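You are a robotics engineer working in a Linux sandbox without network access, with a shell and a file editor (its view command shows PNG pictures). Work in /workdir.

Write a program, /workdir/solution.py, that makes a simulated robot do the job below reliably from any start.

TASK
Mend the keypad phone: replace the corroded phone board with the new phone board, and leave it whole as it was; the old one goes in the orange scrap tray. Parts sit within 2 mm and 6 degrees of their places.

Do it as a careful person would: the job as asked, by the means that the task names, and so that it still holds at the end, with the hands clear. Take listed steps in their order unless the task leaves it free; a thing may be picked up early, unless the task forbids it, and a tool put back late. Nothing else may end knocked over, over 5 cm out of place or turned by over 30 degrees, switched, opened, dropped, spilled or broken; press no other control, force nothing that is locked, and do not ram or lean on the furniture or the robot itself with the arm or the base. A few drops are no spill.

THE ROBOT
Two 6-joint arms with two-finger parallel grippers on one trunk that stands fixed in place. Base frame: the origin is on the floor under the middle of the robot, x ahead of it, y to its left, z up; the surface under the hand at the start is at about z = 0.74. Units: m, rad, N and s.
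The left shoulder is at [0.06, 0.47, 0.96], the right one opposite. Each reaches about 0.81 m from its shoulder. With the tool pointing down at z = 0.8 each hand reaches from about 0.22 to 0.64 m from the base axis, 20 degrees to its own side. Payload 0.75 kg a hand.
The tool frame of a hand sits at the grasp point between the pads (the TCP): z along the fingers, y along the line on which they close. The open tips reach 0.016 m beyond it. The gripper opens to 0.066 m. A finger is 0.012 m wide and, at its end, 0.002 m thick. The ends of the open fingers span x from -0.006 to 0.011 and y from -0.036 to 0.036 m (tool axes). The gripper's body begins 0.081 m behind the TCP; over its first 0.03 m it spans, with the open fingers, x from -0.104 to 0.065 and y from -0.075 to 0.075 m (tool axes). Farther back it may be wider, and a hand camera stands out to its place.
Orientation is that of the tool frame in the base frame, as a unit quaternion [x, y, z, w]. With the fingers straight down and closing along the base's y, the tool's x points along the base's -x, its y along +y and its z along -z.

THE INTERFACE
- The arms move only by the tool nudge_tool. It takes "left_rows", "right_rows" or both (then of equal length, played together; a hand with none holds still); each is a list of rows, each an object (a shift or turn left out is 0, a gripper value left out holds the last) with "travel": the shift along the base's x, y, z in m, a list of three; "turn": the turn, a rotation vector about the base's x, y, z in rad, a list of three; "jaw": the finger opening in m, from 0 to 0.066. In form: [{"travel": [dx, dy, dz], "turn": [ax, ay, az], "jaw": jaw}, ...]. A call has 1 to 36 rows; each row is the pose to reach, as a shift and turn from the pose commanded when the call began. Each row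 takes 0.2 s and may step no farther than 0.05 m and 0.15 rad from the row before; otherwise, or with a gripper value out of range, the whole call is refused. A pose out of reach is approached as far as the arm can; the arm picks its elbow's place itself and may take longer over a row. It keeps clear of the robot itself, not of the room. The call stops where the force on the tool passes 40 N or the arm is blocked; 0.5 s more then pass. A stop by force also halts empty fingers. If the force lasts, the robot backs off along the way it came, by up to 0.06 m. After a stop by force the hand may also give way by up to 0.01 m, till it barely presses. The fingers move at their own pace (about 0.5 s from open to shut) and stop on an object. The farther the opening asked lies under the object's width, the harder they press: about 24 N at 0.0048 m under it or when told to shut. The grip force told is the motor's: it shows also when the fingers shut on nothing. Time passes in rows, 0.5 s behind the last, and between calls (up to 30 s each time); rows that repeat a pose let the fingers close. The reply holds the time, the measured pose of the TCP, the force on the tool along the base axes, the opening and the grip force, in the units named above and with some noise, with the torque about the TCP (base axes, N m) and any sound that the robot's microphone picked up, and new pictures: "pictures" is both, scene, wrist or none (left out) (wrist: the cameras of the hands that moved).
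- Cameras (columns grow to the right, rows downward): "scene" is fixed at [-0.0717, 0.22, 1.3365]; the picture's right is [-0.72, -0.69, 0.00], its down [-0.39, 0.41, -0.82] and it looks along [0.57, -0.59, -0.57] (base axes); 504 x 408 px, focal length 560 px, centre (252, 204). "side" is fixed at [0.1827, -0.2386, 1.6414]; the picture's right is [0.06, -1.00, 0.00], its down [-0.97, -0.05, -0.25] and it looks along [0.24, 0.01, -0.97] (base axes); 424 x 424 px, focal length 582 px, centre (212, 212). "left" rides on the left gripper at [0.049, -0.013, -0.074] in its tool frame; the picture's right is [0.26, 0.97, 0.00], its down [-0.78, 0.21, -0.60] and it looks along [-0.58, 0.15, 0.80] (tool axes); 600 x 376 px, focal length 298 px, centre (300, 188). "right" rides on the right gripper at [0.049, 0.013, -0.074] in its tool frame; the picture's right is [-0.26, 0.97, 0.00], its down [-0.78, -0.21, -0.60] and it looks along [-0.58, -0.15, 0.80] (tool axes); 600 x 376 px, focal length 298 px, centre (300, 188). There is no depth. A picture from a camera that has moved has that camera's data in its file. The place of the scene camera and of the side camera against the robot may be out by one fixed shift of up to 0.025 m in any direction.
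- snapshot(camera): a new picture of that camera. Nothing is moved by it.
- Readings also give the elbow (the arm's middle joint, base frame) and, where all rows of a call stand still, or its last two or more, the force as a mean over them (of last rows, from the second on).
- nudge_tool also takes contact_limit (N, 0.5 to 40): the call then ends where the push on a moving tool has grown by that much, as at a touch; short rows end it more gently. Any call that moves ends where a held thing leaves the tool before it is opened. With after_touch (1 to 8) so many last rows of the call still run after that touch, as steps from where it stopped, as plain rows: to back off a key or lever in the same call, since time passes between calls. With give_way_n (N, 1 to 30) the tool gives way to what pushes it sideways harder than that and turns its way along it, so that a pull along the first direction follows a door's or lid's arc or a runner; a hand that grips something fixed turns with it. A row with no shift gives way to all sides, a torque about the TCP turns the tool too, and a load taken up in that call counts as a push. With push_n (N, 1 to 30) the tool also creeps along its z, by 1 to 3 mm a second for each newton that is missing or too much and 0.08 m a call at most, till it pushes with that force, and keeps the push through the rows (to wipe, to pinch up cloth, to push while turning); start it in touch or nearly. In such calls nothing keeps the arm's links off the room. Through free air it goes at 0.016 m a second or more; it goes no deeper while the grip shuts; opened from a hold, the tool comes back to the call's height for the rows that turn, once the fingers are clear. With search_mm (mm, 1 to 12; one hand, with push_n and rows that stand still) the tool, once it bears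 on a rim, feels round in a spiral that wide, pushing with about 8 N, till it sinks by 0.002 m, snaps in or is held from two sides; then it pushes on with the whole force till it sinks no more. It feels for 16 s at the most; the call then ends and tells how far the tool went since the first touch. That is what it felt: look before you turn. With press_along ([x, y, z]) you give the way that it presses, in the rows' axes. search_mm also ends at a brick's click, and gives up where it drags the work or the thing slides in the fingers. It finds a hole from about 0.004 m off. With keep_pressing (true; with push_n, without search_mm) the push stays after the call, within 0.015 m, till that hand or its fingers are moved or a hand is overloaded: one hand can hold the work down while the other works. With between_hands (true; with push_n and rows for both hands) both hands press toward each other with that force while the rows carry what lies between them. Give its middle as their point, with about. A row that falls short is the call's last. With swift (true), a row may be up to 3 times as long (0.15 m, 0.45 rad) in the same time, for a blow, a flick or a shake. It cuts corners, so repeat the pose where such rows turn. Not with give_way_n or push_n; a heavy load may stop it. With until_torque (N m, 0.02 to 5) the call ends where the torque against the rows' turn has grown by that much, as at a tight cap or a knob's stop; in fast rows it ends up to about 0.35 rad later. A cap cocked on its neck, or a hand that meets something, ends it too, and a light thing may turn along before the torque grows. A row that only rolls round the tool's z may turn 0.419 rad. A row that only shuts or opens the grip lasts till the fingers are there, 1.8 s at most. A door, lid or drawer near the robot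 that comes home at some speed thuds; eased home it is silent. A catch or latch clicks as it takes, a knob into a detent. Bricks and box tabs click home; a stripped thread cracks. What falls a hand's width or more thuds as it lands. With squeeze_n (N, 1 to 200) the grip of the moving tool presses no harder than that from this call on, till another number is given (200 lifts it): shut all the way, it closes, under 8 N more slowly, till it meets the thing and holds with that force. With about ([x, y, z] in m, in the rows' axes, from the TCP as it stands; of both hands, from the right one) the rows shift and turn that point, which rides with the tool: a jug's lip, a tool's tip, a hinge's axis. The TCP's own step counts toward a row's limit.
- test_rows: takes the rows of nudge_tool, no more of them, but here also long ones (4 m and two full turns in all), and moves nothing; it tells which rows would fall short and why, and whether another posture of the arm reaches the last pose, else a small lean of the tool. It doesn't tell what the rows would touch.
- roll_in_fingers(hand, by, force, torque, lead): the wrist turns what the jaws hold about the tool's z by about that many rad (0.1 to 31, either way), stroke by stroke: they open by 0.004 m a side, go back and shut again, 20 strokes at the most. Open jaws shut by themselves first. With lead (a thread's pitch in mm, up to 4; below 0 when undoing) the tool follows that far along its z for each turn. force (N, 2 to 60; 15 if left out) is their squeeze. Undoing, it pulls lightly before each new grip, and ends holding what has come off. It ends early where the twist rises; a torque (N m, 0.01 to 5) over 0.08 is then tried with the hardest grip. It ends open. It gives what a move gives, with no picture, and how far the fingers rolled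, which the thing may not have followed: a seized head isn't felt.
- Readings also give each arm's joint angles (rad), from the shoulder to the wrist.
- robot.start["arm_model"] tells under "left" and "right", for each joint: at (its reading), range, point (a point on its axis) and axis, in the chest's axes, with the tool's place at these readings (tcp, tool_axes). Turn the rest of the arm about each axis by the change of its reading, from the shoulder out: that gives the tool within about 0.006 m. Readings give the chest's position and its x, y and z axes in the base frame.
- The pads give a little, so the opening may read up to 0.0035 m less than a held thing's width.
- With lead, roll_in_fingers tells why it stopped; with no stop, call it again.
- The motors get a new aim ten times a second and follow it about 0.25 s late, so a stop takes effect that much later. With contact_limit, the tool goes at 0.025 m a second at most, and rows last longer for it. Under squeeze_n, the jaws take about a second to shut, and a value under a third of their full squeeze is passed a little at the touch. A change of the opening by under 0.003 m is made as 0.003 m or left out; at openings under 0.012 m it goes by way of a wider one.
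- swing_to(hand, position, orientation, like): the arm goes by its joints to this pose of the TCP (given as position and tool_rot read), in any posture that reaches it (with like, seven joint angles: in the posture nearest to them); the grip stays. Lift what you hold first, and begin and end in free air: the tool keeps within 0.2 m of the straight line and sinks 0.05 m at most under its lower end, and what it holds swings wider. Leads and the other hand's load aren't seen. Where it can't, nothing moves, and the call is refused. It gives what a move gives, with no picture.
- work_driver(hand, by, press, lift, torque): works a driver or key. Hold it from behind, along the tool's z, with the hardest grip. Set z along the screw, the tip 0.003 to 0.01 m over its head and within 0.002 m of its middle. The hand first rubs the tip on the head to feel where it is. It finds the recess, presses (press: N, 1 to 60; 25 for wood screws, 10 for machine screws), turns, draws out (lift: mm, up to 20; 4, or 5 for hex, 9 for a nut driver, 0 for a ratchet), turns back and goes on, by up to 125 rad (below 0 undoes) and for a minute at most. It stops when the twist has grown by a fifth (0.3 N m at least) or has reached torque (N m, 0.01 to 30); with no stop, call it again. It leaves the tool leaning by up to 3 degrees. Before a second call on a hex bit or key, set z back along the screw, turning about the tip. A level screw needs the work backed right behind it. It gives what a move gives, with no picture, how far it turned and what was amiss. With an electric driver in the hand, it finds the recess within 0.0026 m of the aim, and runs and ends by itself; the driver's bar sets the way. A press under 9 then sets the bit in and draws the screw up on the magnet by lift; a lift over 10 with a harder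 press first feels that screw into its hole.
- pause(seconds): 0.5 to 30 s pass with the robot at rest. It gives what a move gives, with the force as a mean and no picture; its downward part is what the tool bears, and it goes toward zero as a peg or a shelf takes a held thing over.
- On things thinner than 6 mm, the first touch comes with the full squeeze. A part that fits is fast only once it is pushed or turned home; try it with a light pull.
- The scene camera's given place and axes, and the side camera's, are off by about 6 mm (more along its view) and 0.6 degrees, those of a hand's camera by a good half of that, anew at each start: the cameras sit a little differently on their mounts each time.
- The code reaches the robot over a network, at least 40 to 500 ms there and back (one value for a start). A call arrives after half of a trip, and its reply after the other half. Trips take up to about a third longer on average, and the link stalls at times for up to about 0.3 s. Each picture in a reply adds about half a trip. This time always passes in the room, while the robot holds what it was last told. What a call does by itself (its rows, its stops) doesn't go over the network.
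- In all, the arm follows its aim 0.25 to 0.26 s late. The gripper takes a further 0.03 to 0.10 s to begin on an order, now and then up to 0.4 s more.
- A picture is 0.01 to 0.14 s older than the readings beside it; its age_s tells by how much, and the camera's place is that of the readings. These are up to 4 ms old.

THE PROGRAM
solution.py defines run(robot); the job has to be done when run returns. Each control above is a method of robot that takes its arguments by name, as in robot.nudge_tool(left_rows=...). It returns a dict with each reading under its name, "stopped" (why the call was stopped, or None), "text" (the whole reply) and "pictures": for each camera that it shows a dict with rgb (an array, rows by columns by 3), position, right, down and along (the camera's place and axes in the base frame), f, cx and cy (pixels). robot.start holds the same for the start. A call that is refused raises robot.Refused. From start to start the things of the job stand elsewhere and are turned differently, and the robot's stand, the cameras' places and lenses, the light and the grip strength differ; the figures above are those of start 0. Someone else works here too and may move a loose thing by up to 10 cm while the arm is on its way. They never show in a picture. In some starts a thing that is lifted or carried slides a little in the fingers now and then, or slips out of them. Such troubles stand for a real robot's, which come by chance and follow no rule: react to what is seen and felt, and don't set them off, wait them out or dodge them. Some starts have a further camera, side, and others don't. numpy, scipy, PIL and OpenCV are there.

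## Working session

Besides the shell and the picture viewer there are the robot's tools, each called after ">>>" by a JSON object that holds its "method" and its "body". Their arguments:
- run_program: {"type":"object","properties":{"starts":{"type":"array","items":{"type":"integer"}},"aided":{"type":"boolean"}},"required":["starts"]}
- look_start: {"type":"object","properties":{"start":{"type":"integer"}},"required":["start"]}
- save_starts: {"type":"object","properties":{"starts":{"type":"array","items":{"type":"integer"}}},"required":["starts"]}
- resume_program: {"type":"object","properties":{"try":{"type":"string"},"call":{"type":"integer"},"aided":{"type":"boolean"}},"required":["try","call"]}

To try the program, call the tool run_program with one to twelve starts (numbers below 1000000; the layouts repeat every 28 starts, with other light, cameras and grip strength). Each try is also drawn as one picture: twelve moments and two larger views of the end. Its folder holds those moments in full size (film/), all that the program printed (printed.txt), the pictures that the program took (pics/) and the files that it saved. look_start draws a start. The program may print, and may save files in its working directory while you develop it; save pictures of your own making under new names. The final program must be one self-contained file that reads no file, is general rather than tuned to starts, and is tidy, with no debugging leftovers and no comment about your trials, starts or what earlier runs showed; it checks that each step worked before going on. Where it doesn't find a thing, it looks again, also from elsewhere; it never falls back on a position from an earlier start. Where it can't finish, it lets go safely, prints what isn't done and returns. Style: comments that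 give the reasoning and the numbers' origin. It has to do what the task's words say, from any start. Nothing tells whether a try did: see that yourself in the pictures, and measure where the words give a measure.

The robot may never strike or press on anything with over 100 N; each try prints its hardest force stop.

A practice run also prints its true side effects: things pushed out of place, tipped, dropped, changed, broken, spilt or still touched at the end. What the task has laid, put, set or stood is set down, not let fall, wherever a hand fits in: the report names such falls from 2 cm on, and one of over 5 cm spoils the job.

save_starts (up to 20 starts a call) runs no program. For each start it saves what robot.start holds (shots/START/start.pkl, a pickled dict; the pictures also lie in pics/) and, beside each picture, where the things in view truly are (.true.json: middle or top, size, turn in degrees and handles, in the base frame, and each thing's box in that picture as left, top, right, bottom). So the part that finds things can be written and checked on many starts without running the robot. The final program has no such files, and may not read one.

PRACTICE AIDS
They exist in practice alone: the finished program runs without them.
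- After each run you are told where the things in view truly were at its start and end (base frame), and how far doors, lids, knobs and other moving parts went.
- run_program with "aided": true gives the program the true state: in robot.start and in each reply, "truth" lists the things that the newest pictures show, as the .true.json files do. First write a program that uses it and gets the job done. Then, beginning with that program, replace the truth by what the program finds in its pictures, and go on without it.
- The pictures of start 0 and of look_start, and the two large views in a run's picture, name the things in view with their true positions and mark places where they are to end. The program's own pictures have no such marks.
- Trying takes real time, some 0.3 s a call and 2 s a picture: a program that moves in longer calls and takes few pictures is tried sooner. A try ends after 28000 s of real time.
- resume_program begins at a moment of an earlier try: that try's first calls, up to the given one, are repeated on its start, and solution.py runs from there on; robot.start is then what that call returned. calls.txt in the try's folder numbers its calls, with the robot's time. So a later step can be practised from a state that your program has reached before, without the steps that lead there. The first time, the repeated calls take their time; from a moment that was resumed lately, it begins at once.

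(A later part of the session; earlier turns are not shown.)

```bash
cd /workdir; sed -n 431,850p src/job.py; cat dev_run.py
```

```text
            host.load.pop(part, None)

    def draw_out(self, part):
        """The shell stands free over the holder's plate, so a fallen part may lie partly under it."""
        x, y, z = carry(inv(self.phone.pose) @ part.pose, part.corners).T / MM
        if z.max() < 26 and x.min() < 70 and x.max() > -70 and abs(y).min() < 30:
            way = self.phone.pose[:3, 1] * np.sign(y.mean()) * (32 - abs(y).min()) * MM
            self.arm.move(raised(shifted(self.arm.hand(), way), 2 * MM), pace=0.004)

    def lower(self, force, most):
        """Sink on until something bears the hand; in free air the arm shows up to 1.6 N."""
        for _ in range(round(most / (1.5 * MM))):
            if self.arm.bearing() > force:
                return
            self.arm.deepen(1.5 * MM)
        raise Mishap("the hand meets nothing where it should")

    def let_go(self):
        """Open and rise. Opened by 7 mm in the tray, the fingers' sloping backs would wedge in it."""
        part, self.held = self.held, None
        part.pose = self.arm.hand() @ self.hand_part
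        self.arm.relax()
        self.arm.jaws(part.width + 3.5 * MM if part is self.old else part.opening)
        part.forget_holds()
        self.arm.move(raised(self.arm.hand(), part.top + 8 * MM), pace=0.003)

    def bringing(self, place):
        """The hand's pose that brings its load to a place, leaning by 8 degrees at most."""
        goal = place @ inv(self.hand_part)
        lean = np.cross(goal[:3, 2], (0, 0, 1))
        goal = shifted(goal, np.r_[0, 0, 0, lean * (1 - 8 * DEG / max(np.linalg.norm(lean), 8 * DEG))])
        return shifted(goal, (min(self.room(goal), 0), 0, 0))

    def set_down(self, place):
        """Carry the held part to a place, and lower it by feel."""
        arm = self.arm
        goal = arm.within_reach(raised(self.bringing(place), 10 * MM))
        goal = raised(goal, place[2, 3] + self.held.bottom - self.lowest(goal))
        self.travel(goal)
        arm.move(shifted(goal, arm.arc() * 9 * MM), pace=0.01, contact_limit=GUARD)
        arm.settle(shifted(goal, arm.arc() * 4 * MM), xy=1 * MM, turn=1 * DEG, along=arm.arc())
        arm.sink(3 * MM)
        self.lower(2.2, 30 * MM)
        self.let_go()

    def bare_place(self, part):
        """A place on the table with room for the fingers around it, if possible in line with the phone."""
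        places = [upright(self.phone.pose) @ at_mm(x, y, -part.bottom / MM)
                  for x in (-110, -135, -160) for y in (0, -40, 40, -65, 65, -90, 90)]
        return max(places, key=lambda place: min(self.clearance(place[:3, 3], part), 20 * MM))

    def open_place(self, part):
        """A place on the bare strip along the table's front, whose edge is 0.2 m from the phone's middle."""
        return upright(self.phone.pose) @ at_mm(-150, -65, -part.bottom / MM, yaw=-90 * DEG)

    def lay_open(self, form):
        """Set the held part down there, the way round that keeps the hand's camera on the left."""
        self.set_down(self.open_place(form) @ at_mm(yaw=math.pi * (self.hand_part[0, 0] < -0.5)))

    def turn_over(self, form):
        """Tip a part that lies in the open place to the left; gives about where it then lies.

        It is gripped with the hand pitched one way and set on its edge with the hand
        pitched the other; the gripper's body then just clears the things on the bench.
        Those 76 degrees tip the earpiece. A flat part is led on over its edge, turning in a light grip.
        """
        arm, place = self.arm, self.open_place(form)
        form.use_hold(0)
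        turn = at_mm(yaw=0 if (inv(place) @ form.pose)[0, 0] > 0 else math.pi)
        end = max(carry(inv(turn), form.corners)[:, 0].max() / MM - 8, 0)
        facing = turn @ at_mm(end, 0, form.bottom / MM + 5.2) @ pose(turn=(0, 32 * DEG, 0))
        self.travel(form.pose @ turn @ at_mm(end), 50 * MM)
        self.grip(form, facing)
        goal = place @ at_mm(end) @ pose(turn=(0, -44 * DEG, 0))
        goal = raised(goal, self.table - self.lowest(goal))
        stands = goal[2, 3] - self.table
        arm.move(raised(arm.hand(), stands + 15 * MM), pace=0.01)
        for height in (20 * MM, 8 * MM):
            arm.move(raised(goal, height), pace=0.005)
        arm.sink(2 * MM)
        self.lower(2.2, 25 * MM)
        if not form.small:
            # Pads that slide down the part's sides no longer hinder its turning.
            arm.send([arm.aim], touching=True, squeeze_n=2)
            arm.move(shifted(arm.hand(), -stands * (place[:3, 0] + (0, 0, 0.45))), pace=0.003)
        self.let_go()
        arm.move(raised(arm.hand(), 20 * MM))
        arm.move(raised(upright(arm.hand()), 20 * MM))
        return place @ at_mm(-end)

    def in_tray(self, part):
        """The tray's floor measures about 140 x 68 inside its walls of 18."""
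        if not self.spot(self.tray, ROUGH, 15 * MM, 8 * DEG):
            return False
        return np.all(abs(carry(inv(self.tray.pose) @ part.pose, part.corners)) < (76 * MM, 38 * MM, 24 * MM))

    def lay_aside(self, part):
        """Set the held part down on its rest or on the bare table; the old board goes in the tray."""
        host, x = {self.cover: (self.green, -10), self.keypad: (self.grey, -50), self.screen: (self.grey, 25),
                   self.old: (self.tray, 0)}.get(part, (None, 0))
        if part is self.old:
            # The board hides what is under it, so the tray is viewed from aside. Its floor is 4 mm high.
            self.visit(host, lambda _: at_mm(25, -55, yaw=part.facing))
            centre = upright(host.pose) @ at_mm(yaw=math.pi * (self.hand_part[0, 0] > 0.5))
            self.set_down(centre @ at_mm(-4.5, 0, 4 - part.bottom / MM))
            self.travel(self.arm.hand())
        elif host:
            spot = at_mm(x, 0, (host.top - part.bottom) / MM)
            self.visit(host, lambda _: spot @ at_mm(yaw=-yaw_of(self.hand_part)))
            self.set_down(upright(host.pose) @ spot)
        else:
            self.set_down(self.bare_place(part) if part.small else self.open_place(part))
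        self.look()
        if not self.measure(part, ROUGH, 8 * MM, 5 * DEG) or (part is self.old and not self.in_tray(part)):
            raise Mishap(f"the {part.name} is not where it was set down")
        if host:
            host.load[part] = inv(upright(host.pose)) @ part.pose
        self.stray = None

    def remove(self, part):
        """Take a part out of the phone and lay it aside."""
        if not self.held:
            fallen = part is self.old and part not in self.phone.load
            self.stray = part if fallen else self.stray
            self.locate(part)
            if fallen and self.in_tray(part):
                self.stray = None
                return
            if fallen and self.new not in self.fitted and not self.swapped and part.pose[2, 3] < self.table + 9 * MM:
                raise Mishap("the old board may be caught under the new one")
            self.pick(part, self.facing(part))
            self.look()
        self.lay_aside(part)

    # ---- fitting

    def home(self, part):
        """Where a part belongs in the phone. The board, which has play, guides two of them."""
        if part in (self.screen, self.earpiece):
            return self.phone.load[self.new] @ inv(self.new.seat) @ part.seat
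        return part.seat

    def seated(self, part):
        """Whether a part is down in its guides; seen from one end of the phone, it reads up to 1.4 mm aside."""
        off = inv(self.phone.pose @ self.home(part)) @ part.pose
        proud = np.max(carry(off, part.corners)[:, 2] - part.corners[:, 2])
        if self.held is self.new:
            proud -= 1.5 * MM  # a finger may land on the shell's rim when the board is already on its pins
        return proud < part.proud and np.all(abs(off[:2, 3]) < (1.3 if self.held else 2) * MM)

    def inspect(self, facing):
        """With the hand empty, measure the shell and each part in it from one end.

        A part that does not lie in its seat no longer counts as fitted.
        """
        phone = self.phone
        self.visit(phone, lambda _: at_mm(yaw=facing) @ at_mm(-40))
        self.measure(phone, spread(1, 1, 1, 1), without=phone.load)
        self.level_by_phone()
        astray = []
        for part in [self.cover] if self.cover in phone.load else list(phone.load):
            part.pose = phone.pose @ (self.home(part) if part in self.fitted else phone.load[part])
            eye = (inv(phone.pose) @ self.camera())[:3, 3]
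            # The new board lies under the other parts; they hide some of it and keep it level.
            above = [carry(spot, other.corners) for other, spot in phone.load.items()
                     if part is self.new and other is not part]
            edges = moved(uncovered(moved(part.edges, self.home(part)), eye, above), inv(self.home(part)))
            doubt = spread(2, 0.3, 0.3, 2) if above else spread(2, 1, 2, 2)
            fit = self.match(part, edges, part.pose, doubt, 3 * MM, 3 * DEG)
            if fit:
                part.pose = self.camera() @ fit.pose
                phone.load[part] = inv(phone.pose) @ part.pose
            if part in self.fitted and not above and not (fit and self.seated(part)):
                self.fitted.remove(part)
                astray.append(part.name)
        if astray:
            raise Mishap("not in its seat: " + ", ".join(astray))
        self.inspected = facing

    def study_pins(self):
        """Measure the empty shell from where the board will be held.

        The board hides nearly all of it, so the readings have to lead it in;
        in the same posture they repeat to 0.3 mm.
        """
        self.arm.move(raised(self.phone.pose @ self.new.seat @ at_mm(yaw=self.new.facing), 11 * MM), pace=0.01)
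        self.look()
        if not self.measure(self.phone, spread(1, 1, 0.2, 0.5)):
            raise Mishap("the empty shell is not seen")

    def see_seat(self, part):
        """Measure the held part and the phone under it in one picture."""
        phone = self.phone
        self.look()
        if part is self.new:
            fit = self.match(phone, self.edges_of(phone), phone.pose, spread(0.4, 0.4, 0.1, 0.2))
            seen = fit is not None
        else:
            seen = self.measure(phone, FINE, without=(phone,) if part in (self.screen, self.earpiece) else ())
        if not seen:
            raise Mishap(f"the seat of the {part.name} is not seen")

    def line_up(self, part, bias):
        """Hold the part 2 mm over its guides, on the arc that leads into them; gives its height."""
        arm = self.arm
        for _ in range(5):
            self.see_seat(part)
            arc = arm.arc()
            entry = self.phone.pose @ self.home(part) @ at_mm(*bias, part.guides / MM)
            off = gap(entry, part.pose)
            off[:2] -= arc[:2] * off[2]
            if np.all(abs(off) < (0.5 * MM, 0.5 * MM, 3.5 * MM, DEG, DEG, DEG)):
                break
            goal = shifted(entry, arc * 2 * MM) @ inv(self.hand_part)
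            arm.settle(goal, xy=1.5 * MM, turn=0.45 * DEG, along=arc, tries=4)
            arm.settle(goal, xy=0.3 * MM, z=1 * MM, turn=0.9 * DEG, along=arc)
        return gap(entry, arm.hand() @ self.hand_part)[2]

    def check_grip(self, part):
        """A part that has slid or turned in the fingers has to be taken anew."""
        part_hand = inv(self.hand_part)
        ends = carry(part_hand, block(-4.75, 4.75, part.width / MM / 2, 0, 0))
        turn = np.linalg.norm(turn_of(at_mm(yaw=part.facing) @ part_hand))
        if ends[:, 2].min() < -part.slack or turn > 6 * DEG or abs(part_hand[0, 3]) > 5 * MM:
            raise Mishap(f"the {part.name} has shifted in the fingers")

    def goes_in(self, part, bias):
        """Lower the part on its seat. If it stops on a guide, slide it toward the middle."""
        arm = self.arm
        arm.sink(self.line_up(part, bias) + 1.5 * MM)
        for attempt in range(4):
            self.lower(3.5, 18 * MM)
            self.see_seat(part)
            if self.seated(part):
                return True
            # Friction under the part takes up to 2 mm of the aim.
            miss = gap(part.pose, self.phone.pose @ self.home(part) @ at_mm(*bias))[:2]
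            if attempt < 3:
                arm.slide(miss * (1 + (0.5 + 0.7 * attempt) * MM / np.linalg.norm(miss)))
        return False

    def insert(self, part):
        """Put the held part in its seat; if it catches, lift it and aim a little to each side in turn."""
        arm, phone = self.arm, self.phone
        self.check_grip(part)
        if part is self.new:
            self.travel(phone.pose @ part.seat @ inv(self.hand_part))
        else:
            self.visit(phone, lambda _: self.home(part) @ inv(self.hand_part))
        self.check_grip(part)
        arm.move(raised(phone.pose @ self.home(part) @ inv(self.hand_part), part.guides + 5 * MM), pace=0.004)
        # The keypad's edge passes close by a bar of the board that has no lead-in.
        # So the board is pushed to the far end of its play, and the keypad is aimed short.
        aim = (-0.4 * (part is self.keypad), 0)
        for bias in ((0, 0), (0, 0), (-0.8, 0), (0.8, 0), (0, 0.8), (0, -0.8)):
            if self.goes_in(part, np.add(aim, bias)):
                break
            clear = (phone.pose @ self.home(part))[2, 3] + part.bottom + part.guides + 4 * MM
            arm.move(raised(arm.hand(), max(clear - self.lowest(arm.hand()), 4 * MM)), pace=0.002)
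            self.check_grip(part)
        else:
            raise Mishap(f"the {part.name} does not go into its seat")
        if part is self.new:
            arm.slide(phone.pose[:3, 0] * 2.5 * MM)
        self.let_go()
        phone.load[part] = inv(phone.pose) @ part.pose

    def fit(self, part):
        """Bring a part to its seat in the phone, and see that it lies there."""
        if self.inspected != part.facing:
            self.inspect(part.facing)
        if part is self.new and part not in self.phone.load:
            self.study_pins()
        self.locate(part)
        self.pick(part, self.facing(part), squarely=True)
        self.look()
        self.insert(part)
        self.fitted.append(part)
        self.stray = None
        self.inspect(part.facing)

    def snap_home(self, cover):
        """Press with the shut fingers on the bridge between the cover's windows, clear of the keys.

        Such tabs take 6 to 24 N, and between the fingers the cover slides from 19 N on.
        """
        arm = self.arm
        if self.inspected is None:
            self.inspect(cover.facing)
        bridge = at_mm(-2, 0, cover.top / MM)
        arm.move(raised(cover.pose @ bridge, 14 * MM), jaw=12 * MM, pace=0.01)
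        self.sight(cover, 3 * MM)
        arm.jaws(3 * MM)
        arm.settle(shifted(cover.pose @ bridge, arm.arc() * 3 * MM), xy=0.8 * MM, along=arm.arc())
        arm.sink(4 * MM)
        self.lower(3.5, 15 * MM)
        arm.sounds.clear()
        for _ in range(24):
            arm.press(1.5 * MM)
            if arm.sounds or arm.bearing() > 24:
                break
        self.snapped = bool(arm.sounds)
        arm.move(raised(arm.hand(), 15 * MM), pace=0.003)
        if not self.snapped:
            # It comes off again, so that what lies under it is seen. The earpiece's
            # height does not show in a picture, so that is put in anew.
            self.removed.remove(cover)
            self.fitted = [part for part in self.fitted if part not in (cover, self.earpiece)]
            raise Mishap("the front cover does not snap home")

    # ---- the steps, and what to do when one fails

    def next_step(self):
        """The parts come out from the top down, and go back in from the bottom up."""
        if self.swapped % 2 and self.new not in self.fitted:
            return self.fit, self.new
        for part in (self.cover, self.keypad, self.earpiece, self.screen, self.old):
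            if part not in self.removed:
                return self.remove, part
        for part in (self.new, *self.on_board, self.cover):
            if part not in self.fitted:
                return self.fit, part
        return None if self.snapped else (self.snap_home, self.cover)

    def recover(self, action, part):
        """Get ready to try again. A part on its way in goes back to its rest for a new grip."""
        arm = self.arm
        self.inspected = None
        arm.relax()
        if self.held and not self.grips(self.held):
            print(f"the {part.name} has slipped out of the fingers")
            part.pose, self.stray, self.held = arm.hand() @ self.hand_part, part, None
            part.forget_holds()
        elif not self.held and part in (self.old, self.new) and self.old not in (*self.removed, *self.phone.load):
            # One board may lie on the other, so they take turns at going first.
            self.swapped += 1
            self.stray = None
        if self.held in part.tumbled:
            self.lay_open(self.held)
            part.pose = arm.hand()
        if not self.held:
            if action != self.snap_home:
                arm.jaws(max(arm.width(), min(arm.width(), part.width) + 3.5 * MM))
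            self.travel(upright(arm.hand()))
        if action == self.fit and part in (self.held, self.stray):
            self.remove(part)

    def bring(self, action, part):
        """Do one step; it may fail up to eight times."""
        failures, self.overview = 0, None
        while True:
            try:
                if failures:
                    self.recover(action, part)
                    if self.next_step() != (action, part):
                        return
                action(part)
                if action == self.remove:
                    self.removed.append(part)
                return
            except Mishap as mishap:
                print(mishap)
                failures += 1
                if failures == 8:
                    raise

    def prepare(self):
        """Make room, and find out where everything is."""
        self.clear_left_arm()
        self.calibrate()
        self.survey()

    def work(self):
        """Eleven steps do the job; the others are for parts that have to be put in again."""
        self.prepare()
        for _ in range(24):
            step = self.next_step()
            if step is None:
                return
            self.bring(*step)

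    def withdraw(self):
        """Set down what the hand still holds, and go up, clear of the work."""
        arm = self.arm
        arm.relax()
        if self.held and self.grips(self.held):
            try:
                self.lay_aside(self.held)
            except Mishap:
                if self.held:
                    self.lower(2.2, 0.15)
                    self.let_go()
        self.held = None
        self.travel(arm.hand(), SEEK)

    def undone(self):
        """What is missing from a mended phone."""
        parts = (self.new, *self.on_board, self.cover)
        notes = [f"the {part.name} is not in the phone" for part in parts
                 if part not in self.fitted and (part in self.removed or part is self.new)]
        if self.old not in self.removed:
            notes.append("the old board is not in the scrap tray")
        if self.cover in self.fitted and not self.snapped:
            notes.append("the front cover is not snapped home")
        return notes


def run(robot):
    """Do the job; whatever happens, end with the hands clear and tell how it stands."""
    job = Job(robot)
    for action in (job.work, job.withdraw):
        try:
            action()
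        except (Mishap, robot.Refused, np.linalg.LinAlgError) as trouble:
            print("Stopped:", trouble)
    notes = job.undone()
    print("Not done: " + "; ".join(notes) if notes else "The phone is mended and the old board is in the tray.")


# ======== dev wrapper
import pickle,sys,traceback,os,time
np.set_printoptions(suppress=True,linewidth=200,precision=2)
OUT=open('out.txt','w')
def say(*a): print(*a,file=OUT,flush=True)
def s6(T):
    s=six(T) if np.ndim(T)==2 else T
    return '[%s|%s]'%(' '.join('%.1f'%v for v in s[:3]*1e3),' '.join('%.1f'%v for v in s[3:]/DEG))
class Rec:
    def __init__(s,robot): s.r=robot;s.start=robot.start;s.Refused=robot.Refused;s.log=[];s.n0=0;s.pic=None
    def __getattr__(s,n):
        def f(*a,**k):
            drop=n=='nudge_tool' and J and J.held and K-1 in DROPS and 'right_rows' in k and np.linalg.norm(k['right_rows'][-1]['travel'][:2])>0.05
            if drop:
                d=DROPS.pop(K-1);rows=k['right_rows'];end=np.array(rows[-1]['travel']);d=d*MM if d>1 else d*np.linalg.norm(end);u=min(d/np.linalg.norm(end),1);m=max(1,round(u*(len(rows)-2)))
                tu=np.array(rows[-1]['turn']);new=[dict(travel=(end*u*(j+1)/m).tolist(),turn=(tu*u*(j+1)/m).tolist()) for j in range(m)]
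                new+=[dict(travel=(end*f).tolist(),turn=(tu*f).tolist(),jaw=min(J.held.width+8*MM,OPEN)) for f in np.minimum(u+np.array([1,2,2,2])*0.025/np.linalg.norm(end),1)]
                say('DROP',J.held.name,d);k['right_rows']=new;r=s.r.nudge_tool(**k);s.log.append((n,k,{}))
                k=dict(right_rows=[dict(jaw=0.0)]*3,pictures='none')
            r=getattr(s.r,n)(*a,**k)
            if drop: r['stopped']='dropped for practice'
            s.log.append((n,k,{a:b for a,b in r.items() if a!='pictures'}))
            if r.get('pictures'): s.pic=r['pictures']
            if r.get('heard') or r.get('stopped'): say('   !!',s.n0+len(s.log),r.get('heard'),r.get('stopped'))
            return r
        return f
SHOTS=[];J=None
def N(): return J.robot.n0+len(J.robot.log)
def chain():
    f=sys._getframe(2);o=[]
    while f:
        n=f.f_code.co_name
        if n in('bring','run'):break
        if n=='<lambda>' or n=='<genexpr>': f=f.f_back;continue
        if not n.startswith('w_'):o.append(n)
        f=f.f_back
    return '<'.join(o[:3])
def wrap(cls,name):
    def deco(g):
        orig=getattr(cls,name)
        def w_(s,*a,**k): return g(orig,s,*a,**k)
        setattr(cls,name,w_)
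    return deco
_V=View.__init__
def w_init(s,p):
    _V(s,p)
    if J is not None: SHOTS.append(dict(tag=chain(),pic=dict(p,rgb=np.array(p['rgb'])),hand=J.arm.hand(),read=J.arm.read(),w=J.arm.width(),hand_cam=J.hand_cam,call=N(),fits=[],gain=J.gain))
View.__init__=w_init
FITS=[]
@wrap(Eyes,'accepts')
def w_acc(o,s,th,f,sp):
    r=o(s,th,f,sp);FITS.append((f,r));return r
@wrap(Eyes,'match')
def w_match(o,s,th,edges,guess,*a,**k):
    FITS.clear();t=time.process_time();r=o(s,th,edges,guess,*a,**k)
    f=r or max((f for f,_ in FITS),key=lambda f:f.hits*f.share);T=s.camera()@f.pose
    SHOTS[-1]['fits'].append((edges.astype(np.float32),f.pose,np.packbits(s.view.hidden)));SHOTS[-1]['gain']=s.gain
    say('  #%d c%d %s %s %d %.2f'%(len(SHOTS)-1,N(),chain(),th.name,f.hits,f.share),'' if r else 'BAD','d',s6(inv(guess)@T),'hand',s6(np.r_[carry(inv(T),s.arm.hand()[:3,3]),turn_of(inv(T)@s.arm.hand()@at_mm(yaw=math.pi*(s.arm.hand()[0,0]*T[0,0]<0)))]),'sd [','%.1fs'%(time.process_time()-t))
    return r
@wrap(Eyes,'measure_mount')
def w_mm(o,s):
    f=o(s);say('  mount',f.hits,s6(HAND_CAM@f.pose));return f
@wrap(Arm,'settle')
def w_settle(o,s,goal,*a,**k):
    n=N();e=gap(goal,s.hand());r=o(s,goal,*a,**k);say('    settle %d calls'%(N()-n),s6(e),'->',s6(gap(goal,s.hand())),'b %.1f'%s.bearing());return r
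@wrap(Arm,'move')
def w_move(o,s,goal,*a,**k):
    e=gap(s.hand(),goal);r=o(s,goal,*a,**k);say('    move c%d'%N(),chain(),s6(e),'err',s6(gap(goal,s.hand())),'b %.1f w %.1f'%(s.bearing(),s.width()*1e3));return r
@wrap(Arm,'sink')
def w_sink(o,s,d):
    h=s.hand();r=o(s,d);say('    sink c%d %.1f'%(N(),d*1e3),s6(gap(h,s.hand())),'b %.1f'%s.bearing());return r
@wrap(Arm,'jaws')
def w_jaws(o,s,*a,**k):
    h=s.hand();r=o(s,*a,**k);say('    jaws c%d'%N(),s6(gap(h,s.hand())),'w %.1f g %.1f b %.1f'%(s.width()*1e3,s.reply['right_grasp_force'],s.bearing()));return r
@wrap(Arm,'press')
def w_press(o,s,d):
    h=s.hand();r=o(s,d);say('    press c%d'%N(),s6(gap(h,s.hand())),'b %.1f'%s.bearing());return r
@wrap(Arm,'deepen')
def w_deepen(o,s,d):
    h=s.hand();r=o(s,d);say('    deepen c%d'%N(),s6(gap(h,s.hand())),'b %.1f'%s.bearing());return r
@wrap(Arm,'slide')
def w_rub(o,s,d):
    h=s.hand();r=o(s,d);say('    slide c%d'%N(),d[:2]*1e3,s6(gap(h,s.hand())),'b %.1f'%s.bearing());return r
@wrap(Arm,'correct')
def w_corr(o,s,t):
    o(s,t)
    if t[2]: say('  YAW %.2f'%(t[2]/DEG))
@wrap(Job,'see_seat')
def w_off(o,s,part):
    r=o(s,part)
    if s.held: say('  OFF c%d'%N(),part.name,s6(inv(s.phone.pose@s.home(part))@part.pose),'b %.1f'%s.arm.bearing())
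@wrap(Job,'feel_under')
def w_feel(o,s,part):
    z=part.pose[2,3];o(s,part);say('  FELT %.1f'%((part.pose[2,3]-z)*1e3),part.name)
@wrap(Job,'seated')
def w_seated(o,s,part):
    r=o(s,part);off=inv(s.phone.pose@s.home(part))@part.pose
    say('  SEATED',r,'held' if s.held else 'free','%.2f'%(1e3*np.max(carry(off,part.corners)[:,2]-part.corners[:,2])),part.name,s6(off));return r
CL=[]
@wrap(Job,'clearance')
def w_cl(o,s,p,w):
    r=o(s,p,w)
    if len(p) in(156,186): CL.append(r)
    return r
@wrap(Job,'choose_hold')
def w_ch(o,s,form):
    CL.clear();o(s,form);f=form.chosen_facing
    say('  HOLD',form.name,form.hold_number,form.failed_holds,'first %.1f best %.1f'%(CL[0]*1e3,max(CL)*1e3) if CL else '',s6(inv(s.phone.pose)@form.pose),'' if f is None else 'yaw %.0f lean %.0f'%(yaw_of(f)/DEG,math.acos(min(f[2,2],1))/DEG))
_print=print
def print(*a,**k):
    if 'file' not in k: say('PRINT c%d'%N(),*a)
    _print(*[str(x)[:90] for x in a],**k)
def checkpoint(k):
    st={a:(b.pose,{p.name:v for p,v in b.load.items()}) if isinstance(b,Thing) else [p.name for p in b] if isinstance(b,list) else b for a,b in vars(J).items() if a not in('robot','arm','view','held','on_board','stray','overview')}
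    pickle.dump(dict(k=k,n=N(),st=st,aim=J.arm.aim,var=J.arm.aim_variance,lean=J.arm.lean.as_rotvec(),model=J.robot.start['arm_model'],q=J.arm.joints(),clock=J.arm.reply['clock']),open('cp%d.pkl'%k,'wb'))
    say('CHECKPOINT',k,'call',N())
def restore(robot):
    import glob
    q=np.array(robot.start['right_joint angles'])[JOINTS];best=None
    for f in sorted(glob.glob('/workdir/runs/*/cp*.pkl')):
        c=pickle.load(open(f,'rb'));d=abs(c['q']-q).max()+abs(c['clock']-robot.start['clock'])*1e-5
        if best is None or d<=best[0]: best=d,c,f
    say('restore',best[2],best[0]);return best[1]
_run=run;K=0;CP=None
@wrap(Job,'__init__')
def w_jinit(o,s,robot):
    global J
    o(s,robot);J=s
@wrap(Job,'prepare')
def w_prepare(o,s):
    c=CP
    if not c: return o(s)
    names={t.name:t for t in vars(J).values() if isinstance(t,Thing)}
    for a,b in c['st'].items():
        t=getattr(J,a,None)
        if isinstance(t,Thing): t.pose=b[0];t.load={names[n]:v for n,v in b[1].items()}
        else: setattr(J,a,[names[n] for n in b] if isinstance(b,list) else b)
    J.arm.aim=c['aim'];J.arm.aim_variance=c['var'];J.arm.lean=Rotation.from_rotvec(c['lean'])
class Halt(Exception): pass
@wrap(Job,'bring')
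def w_bring(o,s,action,part):
    global K
    if not J.held: J.arm.relax();checkpoint(K)
    if K>=STOP: J.withdraw();raise Halt()
    say('STEP',K,part.name);K+=1
    return o(s,action,part)
def run(robot):
    global K,CP
    rec=Rec(robot);t0=time.time()
    if robot.start['clock']>1:
        CP=restore(robot);robot.start['arm_model']=CP['model'];rec.n0=CP['n'];K=CP['k']
    try: _run(rec)
    except Halt: pass
    except Exception as e:
        say(traceback.format_exc());print('CRASH',repr(e)[:200])
    finally:
        print('calls',N(),'pics',len(SHOTS),'%ds'%(time.time()-t0))
        pickle.dump(SHOTS,open('shots.pkl','wb'));pickle.dump(rec.log,open('log.pkl','wb'))
STOP=99
RNG=np.random.default_rng(os.getpid()+int(time.time()))
DROPS={}   # step -> distance (mm) into the first long carry at which the jaws are opened, to practise recovery
```

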